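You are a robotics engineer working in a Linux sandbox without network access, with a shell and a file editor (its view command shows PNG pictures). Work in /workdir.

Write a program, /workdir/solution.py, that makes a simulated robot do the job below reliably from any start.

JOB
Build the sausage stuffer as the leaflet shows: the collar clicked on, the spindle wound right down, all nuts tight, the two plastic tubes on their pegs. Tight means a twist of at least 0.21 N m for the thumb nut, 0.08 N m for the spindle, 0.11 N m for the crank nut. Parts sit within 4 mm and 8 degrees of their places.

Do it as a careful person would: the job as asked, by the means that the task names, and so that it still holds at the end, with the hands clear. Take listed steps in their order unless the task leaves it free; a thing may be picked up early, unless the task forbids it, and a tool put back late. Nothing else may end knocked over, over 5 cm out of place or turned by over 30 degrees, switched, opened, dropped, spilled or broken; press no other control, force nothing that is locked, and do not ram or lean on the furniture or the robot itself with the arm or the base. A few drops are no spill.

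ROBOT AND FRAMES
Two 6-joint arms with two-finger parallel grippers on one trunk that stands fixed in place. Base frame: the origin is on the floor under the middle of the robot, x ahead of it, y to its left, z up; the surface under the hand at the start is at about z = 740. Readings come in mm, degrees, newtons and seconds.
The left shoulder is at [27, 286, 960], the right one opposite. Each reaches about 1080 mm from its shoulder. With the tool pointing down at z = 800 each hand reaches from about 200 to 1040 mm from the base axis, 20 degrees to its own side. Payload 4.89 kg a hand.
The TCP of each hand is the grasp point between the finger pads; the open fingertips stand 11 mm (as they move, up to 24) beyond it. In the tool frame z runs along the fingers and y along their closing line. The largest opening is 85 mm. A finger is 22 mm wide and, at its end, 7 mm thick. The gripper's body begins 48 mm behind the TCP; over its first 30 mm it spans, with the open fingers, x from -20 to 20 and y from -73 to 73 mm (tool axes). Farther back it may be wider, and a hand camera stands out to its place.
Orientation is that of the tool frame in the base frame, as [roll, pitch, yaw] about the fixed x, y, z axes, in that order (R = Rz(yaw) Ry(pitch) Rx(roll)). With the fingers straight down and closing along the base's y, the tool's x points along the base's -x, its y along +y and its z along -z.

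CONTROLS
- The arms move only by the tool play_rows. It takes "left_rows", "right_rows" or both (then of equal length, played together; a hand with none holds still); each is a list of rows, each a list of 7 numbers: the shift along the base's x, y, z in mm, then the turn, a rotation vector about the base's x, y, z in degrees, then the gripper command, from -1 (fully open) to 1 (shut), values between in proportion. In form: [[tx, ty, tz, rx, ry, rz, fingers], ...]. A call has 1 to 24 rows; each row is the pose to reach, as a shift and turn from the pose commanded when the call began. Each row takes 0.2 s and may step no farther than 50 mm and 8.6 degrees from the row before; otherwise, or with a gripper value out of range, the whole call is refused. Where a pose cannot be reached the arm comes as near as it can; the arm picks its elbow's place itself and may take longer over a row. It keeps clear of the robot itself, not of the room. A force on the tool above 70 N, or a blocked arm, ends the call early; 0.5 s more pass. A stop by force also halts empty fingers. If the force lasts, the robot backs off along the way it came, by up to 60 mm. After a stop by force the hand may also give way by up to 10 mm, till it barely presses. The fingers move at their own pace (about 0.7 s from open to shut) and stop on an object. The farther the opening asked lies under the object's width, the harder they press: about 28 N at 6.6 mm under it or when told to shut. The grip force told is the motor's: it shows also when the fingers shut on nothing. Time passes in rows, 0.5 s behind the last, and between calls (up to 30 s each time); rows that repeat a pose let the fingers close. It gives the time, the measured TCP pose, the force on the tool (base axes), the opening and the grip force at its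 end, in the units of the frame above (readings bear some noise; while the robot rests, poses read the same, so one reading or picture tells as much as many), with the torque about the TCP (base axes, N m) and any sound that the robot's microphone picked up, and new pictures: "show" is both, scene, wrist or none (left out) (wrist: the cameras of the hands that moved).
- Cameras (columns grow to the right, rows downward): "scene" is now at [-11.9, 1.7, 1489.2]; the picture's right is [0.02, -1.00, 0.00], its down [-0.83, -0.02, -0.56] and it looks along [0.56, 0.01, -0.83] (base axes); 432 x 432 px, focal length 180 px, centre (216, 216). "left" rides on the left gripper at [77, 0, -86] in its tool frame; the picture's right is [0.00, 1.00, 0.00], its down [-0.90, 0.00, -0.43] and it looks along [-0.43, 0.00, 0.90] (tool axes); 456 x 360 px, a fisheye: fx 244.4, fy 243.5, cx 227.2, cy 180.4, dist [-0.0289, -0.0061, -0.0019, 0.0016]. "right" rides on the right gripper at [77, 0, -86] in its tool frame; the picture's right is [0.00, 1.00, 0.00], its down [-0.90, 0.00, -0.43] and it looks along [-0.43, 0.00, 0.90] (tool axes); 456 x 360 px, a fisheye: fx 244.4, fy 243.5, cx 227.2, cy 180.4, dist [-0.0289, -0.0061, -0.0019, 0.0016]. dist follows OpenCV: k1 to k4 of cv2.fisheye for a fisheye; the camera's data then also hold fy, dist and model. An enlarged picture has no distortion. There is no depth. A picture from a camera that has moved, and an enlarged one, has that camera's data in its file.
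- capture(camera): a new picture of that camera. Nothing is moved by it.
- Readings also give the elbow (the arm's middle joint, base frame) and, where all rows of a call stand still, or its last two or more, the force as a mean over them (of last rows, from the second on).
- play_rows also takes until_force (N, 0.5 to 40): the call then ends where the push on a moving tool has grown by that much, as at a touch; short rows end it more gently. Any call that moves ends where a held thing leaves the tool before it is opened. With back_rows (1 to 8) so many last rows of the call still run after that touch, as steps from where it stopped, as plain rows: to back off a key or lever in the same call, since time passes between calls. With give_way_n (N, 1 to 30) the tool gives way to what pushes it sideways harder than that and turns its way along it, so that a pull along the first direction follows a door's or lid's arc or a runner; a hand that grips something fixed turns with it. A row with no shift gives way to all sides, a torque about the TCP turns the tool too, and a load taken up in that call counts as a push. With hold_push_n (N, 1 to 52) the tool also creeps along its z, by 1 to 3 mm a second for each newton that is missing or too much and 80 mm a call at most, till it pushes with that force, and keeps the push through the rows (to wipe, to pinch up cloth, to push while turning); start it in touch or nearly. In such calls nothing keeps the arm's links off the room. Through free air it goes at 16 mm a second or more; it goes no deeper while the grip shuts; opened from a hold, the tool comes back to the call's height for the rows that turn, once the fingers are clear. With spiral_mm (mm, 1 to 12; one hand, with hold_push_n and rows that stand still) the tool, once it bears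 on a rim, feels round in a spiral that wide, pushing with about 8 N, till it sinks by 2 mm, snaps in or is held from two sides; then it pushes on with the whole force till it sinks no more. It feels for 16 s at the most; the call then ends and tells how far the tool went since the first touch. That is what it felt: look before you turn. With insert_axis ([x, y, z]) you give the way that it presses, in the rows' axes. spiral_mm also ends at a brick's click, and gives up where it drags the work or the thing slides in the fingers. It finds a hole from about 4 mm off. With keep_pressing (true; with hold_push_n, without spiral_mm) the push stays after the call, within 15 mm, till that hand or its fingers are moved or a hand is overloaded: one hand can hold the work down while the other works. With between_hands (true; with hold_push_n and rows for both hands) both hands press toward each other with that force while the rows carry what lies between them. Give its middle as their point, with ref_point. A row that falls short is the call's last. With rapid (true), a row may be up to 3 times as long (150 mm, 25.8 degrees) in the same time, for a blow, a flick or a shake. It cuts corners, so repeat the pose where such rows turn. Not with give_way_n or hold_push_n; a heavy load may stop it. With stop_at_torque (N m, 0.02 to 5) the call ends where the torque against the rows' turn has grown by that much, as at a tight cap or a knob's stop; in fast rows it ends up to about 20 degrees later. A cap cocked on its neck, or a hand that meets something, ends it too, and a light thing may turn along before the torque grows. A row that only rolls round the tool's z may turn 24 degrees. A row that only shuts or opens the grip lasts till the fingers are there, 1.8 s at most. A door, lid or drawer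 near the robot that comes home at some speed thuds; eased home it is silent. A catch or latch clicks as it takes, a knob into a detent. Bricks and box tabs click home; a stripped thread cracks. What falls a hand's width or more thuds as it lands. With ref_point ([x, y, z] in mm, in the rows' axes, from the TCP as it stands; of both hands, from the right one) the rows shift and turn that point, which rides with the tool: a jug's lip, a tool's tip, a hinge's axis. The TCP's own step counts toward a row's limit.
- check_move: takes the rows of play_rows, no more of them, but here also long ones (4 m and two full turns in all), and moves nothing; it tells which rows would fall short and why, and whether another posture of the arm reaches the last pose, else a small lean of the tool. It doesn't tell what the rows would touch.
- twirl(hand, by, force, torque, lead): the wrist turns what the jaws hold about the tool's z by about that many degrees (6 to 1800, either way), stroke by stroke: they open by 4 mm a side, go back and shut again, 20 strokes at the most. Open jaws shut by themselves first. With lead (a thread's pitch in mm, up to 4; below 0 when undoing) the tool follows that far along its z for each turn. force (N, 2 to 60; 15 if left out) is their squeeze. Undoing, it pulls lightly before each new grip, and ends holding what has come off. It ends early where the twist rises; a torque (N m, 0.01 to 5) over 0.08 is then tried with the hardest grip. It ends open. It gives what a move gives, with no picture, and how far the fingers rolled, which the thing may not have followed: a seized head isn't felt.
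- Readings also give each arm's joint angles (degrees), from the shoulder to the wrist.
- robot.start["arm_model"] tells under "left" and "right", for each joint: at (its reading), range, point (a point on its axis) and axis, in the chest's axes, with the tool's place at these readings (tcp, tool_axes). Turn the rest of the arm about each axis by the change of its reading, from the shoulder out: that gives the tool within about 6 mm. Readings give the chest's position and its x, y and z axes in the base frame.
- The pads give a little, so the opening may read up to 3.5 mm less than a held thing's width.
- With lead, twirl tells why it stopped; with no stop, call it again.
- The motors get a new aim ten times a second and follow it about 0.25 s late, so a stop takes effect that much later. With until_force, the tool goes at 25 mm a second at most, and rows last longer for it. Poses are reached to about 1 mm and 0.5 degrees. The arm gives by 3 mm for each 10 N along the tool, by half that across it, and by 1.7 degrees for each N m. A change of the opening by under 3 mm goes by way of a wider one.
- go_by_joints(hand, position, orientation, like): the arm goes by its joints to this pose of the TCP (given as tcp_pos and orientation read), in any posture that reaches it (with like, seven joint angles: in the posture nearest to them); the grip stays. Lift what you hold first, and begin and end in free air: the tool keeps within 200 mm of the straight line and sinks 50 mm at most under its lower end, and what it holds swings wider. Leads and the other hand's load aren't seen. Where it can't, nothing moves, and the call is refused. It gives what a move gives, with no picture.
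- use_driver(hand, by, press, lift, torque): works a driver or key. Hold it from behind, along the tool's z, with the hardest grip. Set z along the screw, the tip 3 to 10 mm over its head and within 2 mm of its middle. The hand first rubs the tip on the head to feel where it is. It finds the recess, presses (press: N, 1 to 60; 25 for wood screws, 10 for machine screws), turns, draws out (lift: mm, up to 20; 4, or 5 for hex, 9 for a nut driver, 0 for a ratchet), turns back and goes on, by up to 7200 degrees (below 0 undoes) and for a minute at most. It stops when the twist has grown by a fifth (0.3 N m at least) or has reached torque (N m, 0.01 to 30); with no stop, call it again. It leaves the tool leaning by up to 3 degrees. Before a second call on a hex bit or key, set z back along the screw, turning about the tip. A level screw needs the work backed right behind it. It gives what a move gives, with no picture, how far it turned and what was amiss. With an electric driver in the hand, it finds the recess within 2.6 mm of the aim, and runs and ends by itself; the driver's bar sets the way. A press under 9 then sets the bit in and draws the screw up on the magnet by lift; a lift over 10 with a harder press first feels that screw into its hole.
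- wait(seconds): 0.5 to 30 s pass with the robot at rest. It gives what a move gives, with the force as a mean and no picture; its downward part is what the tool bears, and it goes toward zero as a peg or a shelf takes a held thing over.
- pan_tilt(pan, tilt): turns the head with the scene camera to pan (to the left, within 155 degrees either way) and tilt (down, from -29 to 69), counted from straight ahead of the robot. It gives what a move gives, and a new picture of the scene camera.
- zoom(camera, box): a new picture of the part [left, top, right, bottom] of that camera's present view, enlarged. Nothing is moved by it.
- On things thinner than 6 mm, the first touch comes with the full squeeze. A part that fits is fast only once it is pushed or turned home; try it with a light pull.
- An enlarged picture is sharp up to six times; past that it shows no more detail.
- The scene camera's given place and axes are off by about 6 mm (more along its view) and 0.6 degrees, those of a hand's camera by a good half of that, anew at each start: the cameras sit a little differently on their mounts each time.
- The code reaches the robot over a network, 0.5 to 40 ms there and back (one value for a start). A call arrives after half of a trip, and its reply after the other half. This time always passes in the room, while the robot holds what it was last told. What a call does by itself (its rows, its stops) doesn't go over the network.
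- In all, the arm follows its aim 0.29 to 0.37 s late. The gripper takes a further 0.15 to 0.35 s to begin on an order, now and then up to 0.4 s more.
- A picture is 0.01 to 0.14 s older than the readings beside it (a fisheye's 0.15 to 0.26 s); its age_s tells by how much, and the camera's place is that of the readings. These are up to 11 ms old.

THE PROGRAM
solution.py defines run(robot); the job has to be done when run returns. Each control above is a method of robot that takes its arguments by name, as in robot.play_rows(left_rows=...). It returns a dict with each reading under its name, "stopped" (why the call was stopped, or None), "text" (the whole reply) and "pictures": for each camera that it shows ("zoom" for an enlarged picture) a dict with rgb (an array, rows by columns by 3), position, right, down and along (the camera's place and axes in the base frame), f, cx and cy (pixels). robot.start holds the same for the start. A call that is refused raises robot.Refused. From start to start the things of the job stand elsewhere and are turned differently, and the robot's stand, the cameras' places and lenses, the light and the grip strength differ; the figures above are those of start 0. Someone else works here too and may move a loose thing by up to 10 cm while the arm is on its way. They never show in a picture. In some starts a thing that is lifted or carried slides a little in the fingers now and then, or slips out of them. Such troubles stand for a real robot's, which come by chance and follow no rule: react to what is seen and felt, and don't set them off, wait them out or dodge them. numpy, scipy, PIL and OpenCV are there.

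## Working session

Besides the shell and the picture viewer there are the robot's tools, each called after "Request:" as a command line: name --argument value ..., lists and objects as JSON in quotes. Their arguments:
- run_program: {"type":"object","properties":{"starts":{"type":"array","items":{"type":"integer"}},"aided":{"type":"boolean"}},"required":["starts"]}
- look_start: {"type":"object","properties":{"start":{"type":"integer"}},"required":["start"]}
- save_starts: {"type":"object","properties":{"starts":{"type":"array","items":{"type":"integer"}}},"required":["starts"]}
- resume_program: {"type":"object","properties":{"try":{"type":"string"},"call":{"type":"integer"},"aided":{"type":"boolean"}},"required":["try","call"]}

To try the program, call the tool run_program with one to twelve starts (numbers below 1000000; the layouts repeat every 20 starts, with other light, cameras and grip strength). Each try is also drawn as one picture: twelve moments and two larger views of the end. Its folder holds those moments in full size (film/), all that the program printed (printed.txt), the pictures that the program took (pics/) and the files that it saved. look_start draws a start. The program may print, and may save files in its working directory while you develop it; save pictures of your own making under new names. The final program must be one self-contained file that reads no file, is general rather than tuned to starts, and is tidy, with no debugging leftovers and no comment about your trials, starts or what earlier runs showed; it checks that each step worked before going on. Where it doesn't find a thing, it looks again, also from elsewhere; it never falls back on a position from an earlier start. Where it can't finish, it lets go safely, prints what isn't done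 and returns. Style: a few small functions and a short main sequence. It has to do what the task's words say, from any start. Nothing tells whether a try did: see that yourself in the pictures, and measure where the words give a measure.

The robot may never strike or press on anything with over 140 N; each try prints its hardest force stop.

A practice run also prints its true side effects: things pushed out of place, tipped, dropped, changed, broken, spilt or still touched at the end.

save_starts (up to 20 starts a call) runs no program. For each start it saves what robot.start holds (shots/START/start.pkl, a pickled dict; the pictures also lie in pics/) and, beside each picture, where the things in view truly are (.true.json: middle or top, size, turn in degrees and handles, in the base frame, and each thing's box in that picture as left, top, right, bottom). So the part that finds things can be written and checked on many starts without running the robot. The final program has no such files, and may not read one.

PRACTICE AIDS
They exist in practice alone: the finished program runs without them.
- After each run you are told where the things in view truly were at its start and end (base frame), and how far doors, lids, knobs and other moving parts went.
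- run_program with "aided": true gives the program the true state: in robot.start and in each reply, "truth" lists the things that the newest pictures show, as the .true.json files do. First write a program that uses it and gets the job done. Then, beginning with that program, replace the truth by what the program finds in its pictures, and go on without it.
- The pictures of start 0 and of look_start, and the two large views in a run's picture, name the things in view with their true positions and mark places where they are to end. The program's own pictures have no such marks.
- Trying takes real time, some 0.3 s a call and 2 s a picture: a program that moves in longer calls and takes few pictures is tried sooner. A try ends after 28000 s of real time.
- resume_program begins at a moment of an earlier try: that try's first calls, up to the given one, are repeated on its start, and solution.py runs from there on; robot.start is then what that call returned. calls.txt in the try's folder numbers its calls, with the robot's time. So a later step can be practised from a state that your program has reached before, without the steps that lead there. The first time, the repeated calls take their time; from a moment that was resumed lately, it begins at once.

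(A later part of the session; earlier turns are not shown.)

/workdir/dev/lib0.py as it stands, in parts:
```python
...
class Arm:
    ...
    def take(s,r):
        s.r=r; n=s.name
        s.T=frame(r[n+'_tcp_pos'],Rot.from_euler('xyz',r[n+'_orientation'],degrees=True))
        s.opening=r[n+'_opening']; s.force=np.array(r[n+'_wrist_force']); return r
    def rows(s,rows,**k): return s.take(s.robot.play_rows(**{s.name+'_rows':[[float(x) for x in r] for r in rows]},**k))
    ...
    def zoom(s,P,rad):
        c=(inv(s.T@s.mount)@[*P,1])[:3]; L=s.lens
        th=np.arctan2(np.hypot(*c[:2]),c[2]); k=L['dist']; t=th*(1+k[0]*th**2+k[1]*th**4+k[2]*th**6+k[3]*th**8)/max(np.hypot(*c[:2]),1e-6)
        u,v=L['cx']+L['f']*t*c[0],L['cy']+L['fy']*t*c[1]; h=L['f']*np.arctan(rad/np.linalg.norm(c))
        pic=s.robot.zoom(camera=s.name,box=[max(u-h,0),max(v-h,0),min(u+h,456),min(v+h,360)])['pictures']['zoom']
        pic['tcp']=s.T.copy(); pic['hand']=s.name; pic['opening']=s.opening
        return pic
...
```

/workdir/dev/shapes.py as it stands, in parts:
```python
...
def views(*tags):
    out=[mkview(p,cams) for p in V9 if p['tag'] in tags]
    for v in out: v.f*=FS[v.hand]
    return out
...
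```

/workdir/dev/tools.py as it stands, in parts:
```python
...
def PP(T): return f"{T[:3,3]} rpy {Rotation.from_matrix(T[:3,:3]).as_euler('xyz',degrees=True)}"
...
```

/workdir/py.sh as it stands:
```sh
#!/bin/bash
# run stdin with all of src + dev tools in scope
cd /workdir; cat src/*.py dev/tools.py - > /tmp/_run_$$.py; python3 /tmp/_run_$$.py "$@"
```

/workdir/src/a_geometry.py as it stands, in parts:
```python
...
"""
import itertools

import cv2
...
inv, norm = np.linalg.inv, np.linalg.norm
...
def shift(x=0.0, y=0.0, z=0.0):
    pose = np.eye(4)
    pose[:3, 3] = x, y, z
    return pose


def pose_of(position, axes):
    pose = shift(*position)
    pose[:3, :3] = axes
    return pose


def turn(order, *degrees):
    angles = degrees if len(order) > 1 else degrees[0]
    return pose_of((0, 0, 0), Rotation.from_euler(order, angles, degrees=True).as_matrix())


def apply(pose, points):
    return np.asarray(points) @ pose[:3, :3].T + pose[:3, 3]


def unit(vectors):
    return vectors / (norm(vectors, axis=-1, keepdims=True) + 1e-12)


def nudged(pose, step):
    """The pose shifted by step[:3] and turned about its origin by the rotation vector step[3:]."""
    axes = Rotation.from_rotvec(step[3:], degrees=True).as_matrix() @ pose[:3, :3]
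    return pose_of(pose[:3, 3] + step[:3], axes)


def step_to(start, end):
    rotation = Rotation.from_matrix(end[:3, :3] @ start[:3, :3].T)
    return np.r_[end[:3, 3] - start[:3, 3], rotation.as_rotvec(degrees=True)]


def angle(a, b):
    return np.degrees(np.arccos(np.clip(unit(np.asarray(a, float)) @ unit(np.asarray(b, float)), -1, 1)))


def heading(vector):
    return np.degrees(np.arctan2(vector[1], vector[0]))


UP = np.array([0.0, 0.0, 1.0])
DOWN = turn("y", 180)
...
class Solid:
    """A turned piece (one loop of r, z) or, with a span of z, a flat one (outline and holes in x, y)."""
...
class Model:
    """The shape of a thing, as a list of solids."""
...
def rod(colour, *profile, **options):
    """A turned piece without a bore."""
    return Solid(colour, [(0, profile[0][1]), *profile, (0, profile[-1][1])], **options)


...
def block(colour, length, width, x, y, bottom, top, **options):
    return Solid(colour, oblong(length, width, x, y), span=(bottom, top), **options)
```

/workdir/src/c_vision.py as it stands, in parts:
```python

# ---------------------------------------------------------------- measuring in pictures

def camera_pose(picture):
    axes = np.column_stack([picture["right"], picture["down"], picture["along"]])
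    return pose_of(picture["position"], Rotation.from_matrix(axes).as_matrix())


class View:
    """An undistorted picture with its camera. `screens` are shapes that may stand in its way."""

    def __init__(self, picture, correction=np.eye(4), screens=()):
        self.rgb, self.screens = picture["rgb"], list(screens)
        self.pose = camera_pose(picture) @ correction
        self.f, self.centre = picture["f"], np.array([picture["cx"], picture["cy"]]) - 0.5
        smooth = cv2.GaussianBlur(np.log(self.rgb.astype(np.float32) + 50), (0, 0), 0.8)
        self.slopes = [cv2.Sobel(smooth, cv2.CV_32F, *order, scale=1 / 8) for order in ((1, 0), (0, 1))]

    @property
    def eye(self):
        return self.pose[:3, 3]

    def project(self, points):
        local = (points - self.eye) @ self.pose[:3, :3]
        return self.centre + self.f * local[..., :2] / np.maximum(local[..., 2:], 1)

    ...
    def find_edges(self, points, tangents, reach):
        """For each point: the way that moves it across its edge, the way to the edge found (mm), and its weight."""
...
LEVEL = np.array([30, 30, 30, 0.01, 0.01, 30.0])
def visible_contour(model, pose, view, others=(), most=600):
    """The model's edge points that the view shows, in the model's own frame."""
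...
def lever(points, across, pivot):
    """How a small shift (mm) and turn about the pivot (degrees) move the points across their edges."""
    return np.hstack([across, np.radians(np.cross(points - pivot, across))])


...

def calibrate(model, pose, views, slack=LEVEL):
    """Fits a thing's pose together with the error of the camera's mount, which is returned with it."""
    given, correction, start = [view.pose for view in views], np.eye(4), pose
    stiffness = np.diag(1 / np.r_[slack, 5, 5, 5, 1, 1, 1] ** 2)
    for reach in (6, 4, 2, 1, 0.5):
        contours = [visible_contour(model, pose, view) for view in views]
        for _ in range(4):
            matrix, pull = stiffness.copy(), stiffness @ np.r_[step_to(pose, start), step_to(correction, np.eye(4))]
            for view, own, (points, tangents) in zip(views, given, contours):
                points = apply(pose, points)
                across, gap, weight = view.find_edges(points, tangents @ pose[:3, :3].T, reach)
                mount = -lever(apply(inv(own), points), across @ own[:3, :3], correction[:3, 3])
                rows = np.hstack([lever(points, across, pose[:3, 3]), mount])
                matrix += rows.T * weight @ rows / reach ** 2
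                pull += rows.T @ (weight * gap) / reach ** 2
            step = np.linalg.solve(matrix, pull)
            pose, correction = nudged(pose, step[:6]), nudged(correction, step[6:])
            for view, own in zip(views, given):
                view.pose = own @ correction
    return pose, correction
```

```bash
cd /workdir
python3 - <<'EOF'
import re
p='src/c_vision.py'; s=open(p).read()
s=s.replace('''    def __init__(self, picture, correction=np.eye(4), screens=()):
        self.rgb, self.screens = picture["rgb"], list(screens)
        self.pose = camera_pose(picture) @ correction
        self.f, self.centre = picture["f"], np.array([picture["cx"], picture["cy"]]) - 0.5
        smooth = cv2.GaussianBlur(np.log(self.rgb.astype(np.float32) + 50), (0, 0), 0.8)
        self.slopes = [cv2.Sobel(smooth, cv2.CV_32F, *order, scale=1 / 8) for order in ((1, 0), (0, 1))]

    @property
    def eye(self):
        return self.pose[:3, 3]
''','''    def __init__(self, picture, error=np.zeros(7), screens=()):
        self.picture, self.rgb, self.screens = picture, picture["rgb"], list(screens)
        self.centre = np.array([picture["cx"], picture["cy"]]) - 0.5
        self.correct(error)
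        smooth = cv2.GaussianBlur(np.log(self.rgb.astype(np.float32) + 50), (0, 0), 0.8)
        self.slopes = [cv2.Sobel(smooth, cv2.CV_32F, *order, scale=1 / 8) for order in ((1, 0), (0, 1))]

    def correct(self, error):
        """Allows for the camera's error: a shift, a turn and a change of focal length in percent."""
        self.pose = camera_pose(self.picture) @ nudged(np.eye(4), error[:6])
        self.eye, self.f = self.pose[:3, 3], self.picture["f"] * (1 + error[6] / 100)
''')
i=s.index('def calibrate')
s=s[:i]+'''def calibrate(model, pose, views, slack=LEVEL):
    """Fits a thing's pose together with the error of the camera that took the views. Returns both."""
    start, error = pose, np.zeros(7)
    stiffness = np.diag(1 / np.r_[slack, 5, 5, 5, 1, 1, 1, 1] ** 2)
    for reach in (8, 6, 4, 2, 1, 0.5, 0.4):
        contours = [visible_contour(model, pose, view) for view in views]
        for _ in range(4):
            matrix, pull = stiffness.copy(), stiffness @ np.r_[step_to(pose, start), -error]
            for view, (points, tangents) in zip(views, contours):
                points = apply(pose, points)
                across, gap, weight = view.find_edges(points, tangents @ pose[:3, :3].T, reach)
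                local, sideways = apply(inv(view.pose), points), across @ view.pose[:3, :3]
                rows = np.column_stack([lever(points, across, pose[:3, 3]), -lever(local, sideways, 0),
                                        (local * sideways)[:, :2].sum(1) / 100])
                matrix += rows.T * weight @ rows / reach ** 2
                pull += rows.T @ (weight * gap) / reach ** 2
            step = np.linalg.solve(matrix, pull)
            pose, error = nudged(pose, step[:6]), error + step[6:]
            for view in views:
                view.correct(error)
    return pose, error
'''
open(p,'w').write(s)
p='src/a_geometry.py'; s=open(p).read()
s=s.replace('import itertools\n','import functools\nimport itertools\n')
s=s.replace('''    axes = Rotation.from_rotvec(step[3:], degrees=True).as_matrix() @ pose[:3, :3]
    return pose_of(pose[:3, 3] + step[:3], axes)
''','''    return pose_of(pose[:3, 3] + step[:3], cv2.Rodrigues(np.radians(step[3:]))[0] @ pose[:3, :3])
''')
open(p,'w').write(s)
EOF
cat > src/e_robot.py <<'EOF'


# ---------------------------------------------------------------- room to move

def fingertip(opening):
    """How far the fingertips stand beyond the TCP."""
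    return np.sqrt(57 ** 2 - (opening / 2 - 5) ** 2) - 32.5


ACROSS = turn("xyz", 90, 0, 90)
WRIST = (block("black", 40, 84, 0, 0, -100, -48, spacing=4), rod("black", (38, -150), (38, -100), spacing=5),
         block("black", 60, 28, 65, 0, -112, -80, spacing=4), block("black", 24, 28, -43, 0, -122, -83, spacing=4))


@functools.cache
def gripper(opening):
    inner, tip = opening / 2, fingertip(opening)
    pad = [(inner, tip), (inner + 7, tip), (inner + 7, tip - 38), (inner, tip - 38)]
    back = [(inner + 6, tip - 6), (inner + 13.5, tip - 9), (inner + 13.5, tip - 38), (inner + 6, tip - 38)]
    links = [(inner, tip - 38), (inner + 18, tip - 36), (inner + 30, tip - 45), (max(inner + 30, 62), -64),
             (68, -92), (12, -92), (12, -48)]
    return Model(*WRIST, *(Solid("black", np.multiply(outline, (side, 1)), span=(-half, half), at=ACROSS, spacing=fine)
                           for outline, half, fine in ((pad, 11, 2), (back, 7.5, 3), (links, 19.5, 4))
                           for side in SIDES))


class Terrain:
    """The height of the things on the table, in cells of 1 mm."""
    CORNER, SIZE = np.array([0, -1100]), (1300, 2200)

    def __init__(self, shapes, table):
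        self.heights, self.grown = np.zeros(self.SIZE, np.uint16), {}
        self.table = table
        for model, pose in shapes:
            points = apply(pose, model.skin)
            np.maximum.at(self.heights, self.cells(points), (10 * (points[:, 2] - table)).clip(0).astype(np.uint16))

    def cells(self, points):
        return tuple(np.rint(points[:, :2] - self.CORNER).astype(int).clip(0, np.subtract(self.SIZE, 1)).T)

    def room(self, points, margin):
        """How far the points could sink, with everything grown sideways by the margin."""
        if margin not in self.grown:
            kernel = cv2.getStructuringElement(cv2.MORPH_ELLIPSE if 2 < margin < 10 else cv2.MORPH_RECT,
                                               (2 * margin + 1,) * 2)
            self.grown[margin] = cv2.dilate(self.heights, kernel)
        return (points[:, 2] - self.table - self.grown[margin][self.cells(points)] / 10).min()


class Arm:
    """The joints of one arm."""
    BALL = 60 * unit(np.array([way for way in itertools.product((-1, 0, 1), repeat=3) if any(way)], float))

    def __init__(self, start, name):
        chain, chest = start["arm_model"][name], pose_of(start["chest position"], np.transpose(start["chest axes"]))
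        self.rest, self.limits = np.array(chain["at"]), np.array(chain["range"])
        self.points, self.axes = apply(chest, chain["point"]), np.array(chain["axis"]) @ chest[:3, :3].T
        self.tool = chest @ pose_of(chain["tcp"], np.transpose(chain["tool_axes"]))
        self.shoulder = self.points[0]

    def forward(self, joints):
        """The tool's pose, and a point and the axis of each joint."""
        carried, points, axes = np.eye(4), [], []
        for point, axis, change in zip(self.points, self.axes, joints - self.rest):
            points.append(apply(carried, point))
            axes.append(carried[:3, :3] @ axis)
            turned = cv2.Rodrigues(axis * np.radians(change))[0]
            carried = carried @ pose_of(point - turned @ point, turned)
        return carried @ self.tool, np.array(points), np.array(axes)

    def inverse(self, pose):
        """The joint angles for a pose, or None if it is not comfortably within reach."""
        joints = self.rest.copy()
        for _ in range(25):
            tool, points, axes = self.forward(joints)
            error = step_to(tool, pose)
            if norm(error) < 0.2:
                joints[6] = (joints[6] + 180) % 360 - 180
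                spare = np.minimum(joints - self.limits[:, 0], self.limits[:, 1] - joints)[self.axes.any(1)]
                return joints if spare.min() > 10 and 25 < joints[5] < 155 else None
            jacobian = np.hstack([np.radians(np.cross(axes, tool[:3, 3] - points)), axes]).T
            step = np.linalg.lstsq(jacobian, error, rcond=None)[0]
            joints += step * min(1, 25 / np.abs(step[:6]).max())
        return None

    def skin(self, joints):
        """Points round the forearm and the wrist."""
        points = self.forward(joints)[1][3:]
        middles = np.vstack([np.linspace(a, b, int(norm(b - a) / 40) + 2) for a, b in zip(points, points[1:])])
        return (middles[:, None] + self.BALL).reshape(-1, 3)


# ---------------------------------------------------------------- a hand

class Trouble(Exception):
    """Something did not go as planned."""


def between(start, end, pace=45.0, swing=8.0):
    """Poses that lead straight from one pose to another, in steps of at most `pace` mm and `swing` degrees."""
    step = step_to(start, end)
    count = int(max(norm(step[:3]) / pace, norm(step[3:]) / swing)) + 1
    return [nudged(start, step * k / count) for k in range(1, count + 1)]


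class Hand:
    """One arm with its gripper and its camera."""
    SIGHT = turn("y", -10)

    def __init__(self, robot, name):
        self.robot, self.name, self.side = robot, name, 1 if name == "left" else -1
        self.arm, self.lens = Arm(robot.start, name), robot.start["pictures"][name]
        self.read(robot.start)
        self.mount, self.error = inv(self.pose) @ camera_pose(self.lens), np.zeros(7)
        self.asked, self.load = self.opening, None

    def read(self, reply):
        position, orientation, self.opening, force = (
            reply[f"{self.name}_{key}"] for key in ("tcp_pos", "orientation", "opening", "wrist_force"))
        self.pose, self.force = shift(*position) @ turn("xyz", *orientation), np.array(force)
        self.stopped, self.report = reply["stopped"], reply["text"]

    def play(self, poses, **options):
        """Goes through the poses, and tells whether it got to the last."""
        origin, command = self.pose, float(np.clip(1 - self.asked / 42.5, -1, 1))
        for first in range(0, len(poses), 24):
            batch = poses[first:first + 24]
            rows = [[*step_to(origin, pose).tolist(), command] for pose in batch]
            self.read(self.robot.play_rows(**{f"{self.name}_rows": rows}, **options))
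            if self.stopped:
                return False
            origin = batch[-1]
        return True

    def move(self, goal, pace=45.0, **options):
        return self.play(between(self.pose, goal, pace), **options)

    def fingers(self, opening):
        self.asked = opening
        self.play([self.pose] * 2)

    def skin(self, pose):
        """Points on the gripper and on what it holds."""
        skins = [gripper(round(self.opening)).skin, gripper(round(max(self.asked, self.opening))).skin]
        if self.load:
            skins.append(apply(self.load.in_hand, self.load.model.skin))
        return apply(pose, np.vstack(skins)[::5])

    def route(self, goal, terrain):
        """Poses that lead up, across and down to the goal, clear of the terrain; None if there are none."""
        for height in min(self.pose[2, 3], goal[2, 3]) + np.arange(0, 400, 20):
            ends = [shift(z=max(height - pose[2, 3], 0)) @ pose for pose in (self.pose, goal)]
            if min(terrain.room(self.skin(pose), 20) for pose in ends) < 12:
                continue
            first, last = (self.arm.inverse(pose) for pose in ends)
            if last is None:
                return None
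            first = self.joints if first is None else first
            postures = np.linspace(first, last, int(np.abs(last - first).max() / 1.5) + 2)
            across = [self.arm.forward(joints)[0] for joints in postures]
            if all(terrain.room(np.vstack([self.skin(pose), self.arm.skin(joints)]), 20) > 11
                   for pose, joints in zip(across[::2], postures[::2])):
                return [*between(self.pose, ends[0]), *thinned(across), *between(ends[1], goal), goal, goal]
        return None

    def travel(self, goal, terrain):
        route = self.route(goal, terrain)
        if route is None:
            raise Trouble(f"the {self.name} hand finds no way")
        if not self.play(route):
            raise Trouble(f"the {self.name} hand was stopped: {self.stopped}")

    def vantage(self, point, distance, bearing, tilt):
        """The pose from which the camera sees the point past the fingers, looking along the bearing."""
        axes = turn("z", bearing) @ turn("y", -tilt) @ DOWN @ inv(self.SIGHT)
        return shift(*point) @ axes @ shift(*(-self.mount[:3, 3] - distance * self.SIGHT[:3, 2]))

    def view(self, point, radius):
        """An enlarged picture of what lies within the radius of the point."""
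        lens, local = self.lens, apply(inv(self.pose @ self.mount), point)
        off_axis = np.radians(angle(local, UP))
        bent = off_axis * np.polyval([*lens["dist"][::-1], 1], off_axis ** 2)
        size = np.array(lens["rgb"].shape[1::-1])
        half = np.clip(lens["f"] * np.arctan(radius / norm(local)), size[0] / 12, size[1] / 2)
        middle = np.clip([lens["cx"], lens["cy"]] + lens["f"] * bent * unit(local[:2]), half, size - half)
        picture = self.robot.zoom(camera=self.name, box=[*(middle - half), *(middle + half)])["pictures"]["zoom"]
        return View(picture, self.error, [(gripper(round(self.opening)), self.pose)])


def thinned(poses):
    """As few of the poses as keep each step within what a row may take."""
    kept = poses[:1]
    for pose, following in zip(poses[1:], poses[2:]):
        if len(between(kept[-1], following)) > 1:
            kept.append(pose)
    return kept + poses[-1:]
EOF
python3 - <<'EOF'
p='/workdir/src/e_robot.py'; s=open(p).read()
s=s.replace('''        position, orientation, self.opening, force = (
            reply[f"{self.name}_{key}"] for key in ("tcp_pos", "orientation", "opening", "wrist_force"))
        self.pose, self.force = shift(*position) @ turn("xyz", *orientation), np.array(force)
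''','''        position, orientation, self.opening, self.force, self.joints = (
            np.array(reply[f"{self.name}_{key}"])[()]
            for key in ("tcp_pos", "orientation", "opening", "wrist_force", "joint angles"))
        self.pose = shift(*position) @ turn("xyz", *orientation)
''')
open(p,'w').write(s)
EOF
./py.sh <<'EOF'
class R: pass
r=R(); r.start=pickle.load(open('shots/3/start.pkl','rb'))
for n in ('left','right'):
    h=Hand(r,n); print(PP(h.pose),PP(h.arm.forward(h.joints)[0]))
    t=time.time(); T=h.vantage([680,-180,760],350,-70*h.side,30); print(PP(T),h.arm.inverse(T),time.time()-t)
    c=T@h.mount; print(angle(c[:3,2],[680,-180,760]-c[:3,3]),angle(-UP,[680,-180,760]-c[:3,3]))
    t=time.time(); ter=Terrain([(BASE,shift(680,-180,740))],740); print(time.time()-t); ro=h.route(T,ter); print(len(ro),time.time()-t,len(gripper(85).skin))
    t=time.time(); ro=h.route(T,ter); print(len(ro),time.time()-t)
    print(np.array([[norm(step_to(a,b)[:3]),norm(step_to(a,b)[3:])] for a,b in zip([h.pose]+ro,ro)]).T)
for i in range(20):
    s=pickle.load(open(f'shots/{i}/start.pkl','rb')); print(i,s['left_tcp_pos'],s['right_tcp_pos'],s['head pan, tilt'])
EOF
```

```text
[ 646.2   25.1 1004.9] rpy [180.   0. 180.] [ 646.41   25.72 1004.73] rpy [-180.      0.01 -179.88]
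[ 655.34 -111.66 1009.69] rpy [180.  20. 110.] [ 28.06  34.13  -0.    70.74 120.    76.78 -40.2 ] 0.01143336296081543
15.511875770368617 30.00000000009953
0.010216474533081055
16 0.13022851943969727 7249
16 0.08227157592773438
[[ 0.    0.   12.98 12.95 12.92 12.89 12.85 12.81 12.77 12.73 12.69 12.64  9.45  0.02  0.    0.  ]
 [ 0.    0.    6.63  6.66  6.69  6.72  6.74  6.77  6.79  6.82  6.84  6.87  5.17  0.    0.    0.  ]]
[ 598.3 -454.8 1066.2] rpy [180.   0. 180.] [ 598.52 -454.89 1065.48] rpy [-180.     -0.   -179.98]
[ 654.93 -247.99 1009.44] rpy [-180.   20. -110.] [ -4.06  12.95  -0.    99.06 117.73  70.8  -73.08] 0.006651163101196289
15.537513649508353 30.000000000099543
0.006819248199462891
15 0.11429142951965332 7249
15 0.06087231636047363
[[ 0.    0.   24.12 24.15 24.16 24.18 24.18 24.18 24.18 24.18 24.17  6.04  0.03  0.    0.  ]
 [ 0.    0.    7.78  7.8   7.82  7.84  7.85  7.86  7.87  7.88  7.89  1.97  0.    0.    0.  ]]
0 [535.3, 166.1, 1023.0] [632.9, -358.1, 1084.0] [1.3, 56.2]
1 [555.6, 74.5, 1036.3] [535.1, -469.8, 1045.7] [-5.2, 46.0]
2 [528.6, 186.7, 1028.8] [523.3, -348.5, 1083.9] [-5.8, 52.5]
3 [646.2, 25.1, 1004.9] [598.3, -454.8, 1066.2] [-16.1, 53.2]
4 [559.9, 22.8, 1086.3] [649.1, -480.2, 1024.1] [-10.6, 55.7]
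5 [546.9, 122.6, 1027.7] [601.9, -412.2, 1073.0] [-2.8, 54.5]
6 [552.3, 93.9, 985.4] [515.2, -449.3, 985.9] [-5.1, 56.7]
7 [635.8, 244.6, 1045.4] [626.5, -218.8, 984.8] [2.5, 52.4]
8 [592.8, 242.1, 1025.6] [529.6, -183.9, 1025.8] [-0.8, 57.7]
9 [662.3, 223.5, 1034.7] [685.4, -355.3, 990.7] [1.4, 53.4]
10 [556.1, 69.5, 1037.4] [504.0, -382.1, 1065.8] [-6.9, 50.8]
11 [558.7, 42.2, 1051.6] [509.6, -439.6, 1064.3] [-10.3, 48.8]
12 [600.1, 96.8, 1023.4] [550.0, -381.8, 1070.0] [-3.6, 53.1]
13 [623.8, 196.3, 1056.1] [617.3, -446.5, 1044.1] [-4.6, 56.6]
14 [557.4, 58.8, 1074.5] [537.0, -457.0, 1021.0] [-17.4, 54.3]
15 [643.4, 65.5, 1016.7] [658.1, -413.1, 1040.9] [-10.9, 51.5]
16 [543.6, 137.2, 1063.0] [553.8, -312.7, 1088.5] [-4.5, 52.8]
17 [631.8, 272.4, 1044.3] [691.2, -300.0, 1035.1] [-1.4, 55.8]
18 [596.4, 89.0, 999.6] [491.0, -436.0, 1017.3] [-5.1, 53.4]
19 [596.2, 118.7, 1033.4] [517.3, -421.8, 1000.3] [-9.9, 63.6]
```

```bash
cd /workdir; cat > build.py <<'EOF'
#!/usr/bin/env python3
"""build.py [dev files...]: concatenates src (and dev files) into solution.py"""
import sys,glob
text=''.join(open(f).read() for f in sorted(glob.glob('/workdir/src/*.py')))
for f in sys.argv[1:]: text+='\n\n'+open(f).read()
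open('/workdir/solution.py','w').write(text); compile(text,'solution.py','exec'); print(len(text.splitlines()),'lines')
EOF
cat > dev/e4.py <<'EOF'
import pickle,time
def run(robot):
    np.set_printoptions(precision=2,suppress=True,linewidth=170)
    b=[t for t in robot.start['truth'] if t['name']=='stuffer base'][0]
    base=shift(b['centre'][0],b['centre'][1],740)@turn('z',b['yaw']+90)
    hands=[Hand(robot,n) for n in ('left','right')]
    c=base[:3,3]
    ter=Terrain([(BASE,base),(Model(block('white',200,500,230,0,255,260,spacing=8),block('white',600,1200,0,0,135,140,spacing=12)),shift(*c))],740)
    def park(h):
        T=shift(400,520*h.side,1090)@DOWN
        h.travel(T,ter)
    def look(hand,point,radius,distance,bearing,tilt):
        natural=heading(point-hand.arm.shoulder)
        for share,more in itertools.product((0,.25,.5,.75,1),(0,50,-50,100)):
            pose=hand.vantage(point,distance+more,bearing+share*(natural-bearing),tilt)
            if ter.room(hand.skin(pose),20)>12 and hand.arm.inverse(pose) is not None and (route:=hand.route(pose,ter)):
                ok=hand.play(route)
                if share or more or not ok or norm(step_to(hand.pose,pose))>4: print('alt',hand.name,bearing,share,more,hand.stopped,step_to(hand.pose,pose))
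                v=hand.view(point,radius); v.picture.update(tcp=hand.pose,hand=hand.name,opening=hand.opening); return v
    for h in hands: park(h)
    out={'start':robot.start,'scene':[]}
    sc=robot.capture(camera='scene')['pictures']['scene']; out['scene'].append(sc)
    u,v=View(sc).project(c+[60,0,40]); 
    for hh in (120,55): out['scene'].append(robot.zoom(camera='scene',box=[u-hh,v-hh,u+hh,v+hh])['pictures']['zoom'])
    for h in hands:
        s=h.side
        vs=[look(h,c+[0,0,40],135,*a) for a in ((400,50*s,25),(300,0,40),(380,-30*s,10),(330,-70*s,38),(400,-130*s,20))]
        pose,h.error=calibrate(BASE,base,vs); out[h.name]=dict(cal=[v.picture for v in vs],error=h.error,base=pose)
        sup=fit(BASE,pose,vs,reaches=(.4,))[1]
        print(h.name,h.error,step_to(base,pose),round(sup,2))
        vs=[look(h,c+[-10,285*s,10],310,520,bb*s,28) for bb in (-45,30,105)]
        out[h.name]['survey']=[v.picture for v in vs]
        park(h)
    pickle.dump(out,open('data.pkl','wb'))
EOF
python3 build.py dev/e4.py
```

```text
634 lines
```

Request:
run_program --starts '[3]' --aided true

```text
start 3: the program crashed; ended at 26 s after 14 calls; force stops 0; side effects: none; picture: runs/011_start3/film.png
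truly, at the start (base frame, mm): stuffer base middle [680.0, -180.0, 825.0], turned -90.0 degrees; stuffer barrel middle [716.0, 19.0, 790.0], turned -95.0 degrees; steel tube middle [524.0, 4.0, 766.0], turned -95.0 degrees; locking fork middle [636.0, 15.0, 777.0], turned -95.0 degrees; piston middle [741.0, 167.0, 794.0], turned -95.0 degrees; piston seal middle [511.0, -161.0, 744.0], turned -107.0 degrees; seal plate middle [637.0, 175.0, 765.0], turned -95.0 degrees; stuffer bridge middle [685.0, -420.0, 765.0], turned -90.0 degrees; spacer middle [760.0, -350.0, 810.0], turned -90.0 degrees; washer middle [615.0, -350.0, 757.0], turned -90.0 degrees; white tube middle [792.0, -490.0, 790.0], turned -94.0 degrees; spacer middle [760.0, -405.0, 810.0], turned -90.0 degrees; washer middle [615.0, -405.0, 757.0], turned -90.0 degrees; black tube middle [702.0, -672.0, 782.0], turned 54.0 degrees; crank middle [538.0, -356.0, 771.0], turned -84.0 degrees; stem collar middle [583.0, 61.0, 755.0], turned 88.0 degrees
truly, at the end (base frame, mm): stuffer base middle [680.0, -180.0, 825.0], turned -90.0 degrees; stuffer barrel middle [716.0, 19.0, 790.0], turned -95.0 degrees; steel tube middle [524.0, 4.0, 766.0], turned -95.0 degrees; locking fork middle [636.0, 15.0, 777.0], turned -95.0 degrees; piston middle [741.0, 167.0, 794.0], turned -95.0 degrees; piston seal middle [511.0, -161.0, 744.0], turned -107.0 degrees; seal plate middle [637.0, 175.0, 765.0], turned -95.0 degrees; stuffer bridge middle [685.0, -420.0, 765.0], turned -90.0 degrees; spacer middle [760.0, -350.0, 810.0], turned -90.0 degrees; washer middle [615.0, -350.0, 757.0], turned -90.0 degrees; white tube middle [792.0, -490.0, 790.0], turned -94.0 degrees; spacer middle [760.0, -405.0,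 810.0], turned -90.0 degrees; washer middle [615.0, -405.0, 757.0], turned -90.0 degrees; black tube middle [702.0, -672.0, 782.0], turned 54.0 degrees; crank middle [538.0, -356.0, 771.0], turned -84.0 degrees; stem collar middle [583.0, 61.0, 755.0], turned 88.0 degrees
alt left 50 0.25 0 None [ 3.79 -0.02 -2.71 -0.3  -0.04 -0.09]
alt left 0 0 0 None [ 0.23 -1.5   4.08  0.35 -0.3  -0.1 ]
alt left -130 0.25 0 None [ 0.07 -1.71  1.8   0.03  0.09  0.17]
Traceback (most recent call last):
  File "solution.py", line 628, in run
    pose,h.error=calibrate(BASE,base,vs); out[h.name]=dict(cal=[v.picture for v in vs],error=h.error,base=pose)
                 ~~~~~~~~~^^^^^^^^^^^^^^
  File "solution.py", line 386, in calibrate
    contours = [visible_contour(model, pose, view) for view in views]
                ~~~~~~~~~~~~~~~^^^^^^^^^^^^^^^^^^^
  File "solution.py", line 344, in visible_contour
    points, tangents = model.contour(pose, view.eye)
                                           ^^^^^^^^
AttributeError: 'NoneType' object has no attribute 'eye'
```

```bash
cd /workdir; python3 - <<'EOF'
p='dev/e4.py'; s=open(p).read()
s=s.replace("for share,more in itertools.product((0,.25,.5,.75,1),(0,50,-50,100)):","for share,more,lean in itertools.product((0,.25,.5,.75,1),(0,-50,50),(0,10,20)):")
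s=s.replace("(natural-bearing),tilt)","(natural-bearing),tilt+lean)")
s=s.replace("if share or more or not ok or norm(step_to(hand.pose,pose))>4: print('alt',hand.name,bearing,share,more,hand.stopped,step_to(hand.pose,pose))","if not ok or norm(step_to(hand.pose,pose))>8: print('alt',hand.name,bearing,share,more,hand.stopped,step_to(hand.pose,pose))")
s=s.replace("        pose,h.error=","        vs=[v for v in vs if v]\n        pose,h.error=")
s=s.replace("[v.picture for v in vs]\n        park","[v.picture for v in vs if v]\n        park")
s=s.replace("step_to(base,pose),round(sup,2))","step_to(base,pose)[:3],round(sup,2),len(vs))")
open(p,'w').write(s)
EOF
python3 build.py dev/e4.py
```

```text
635 lines
```

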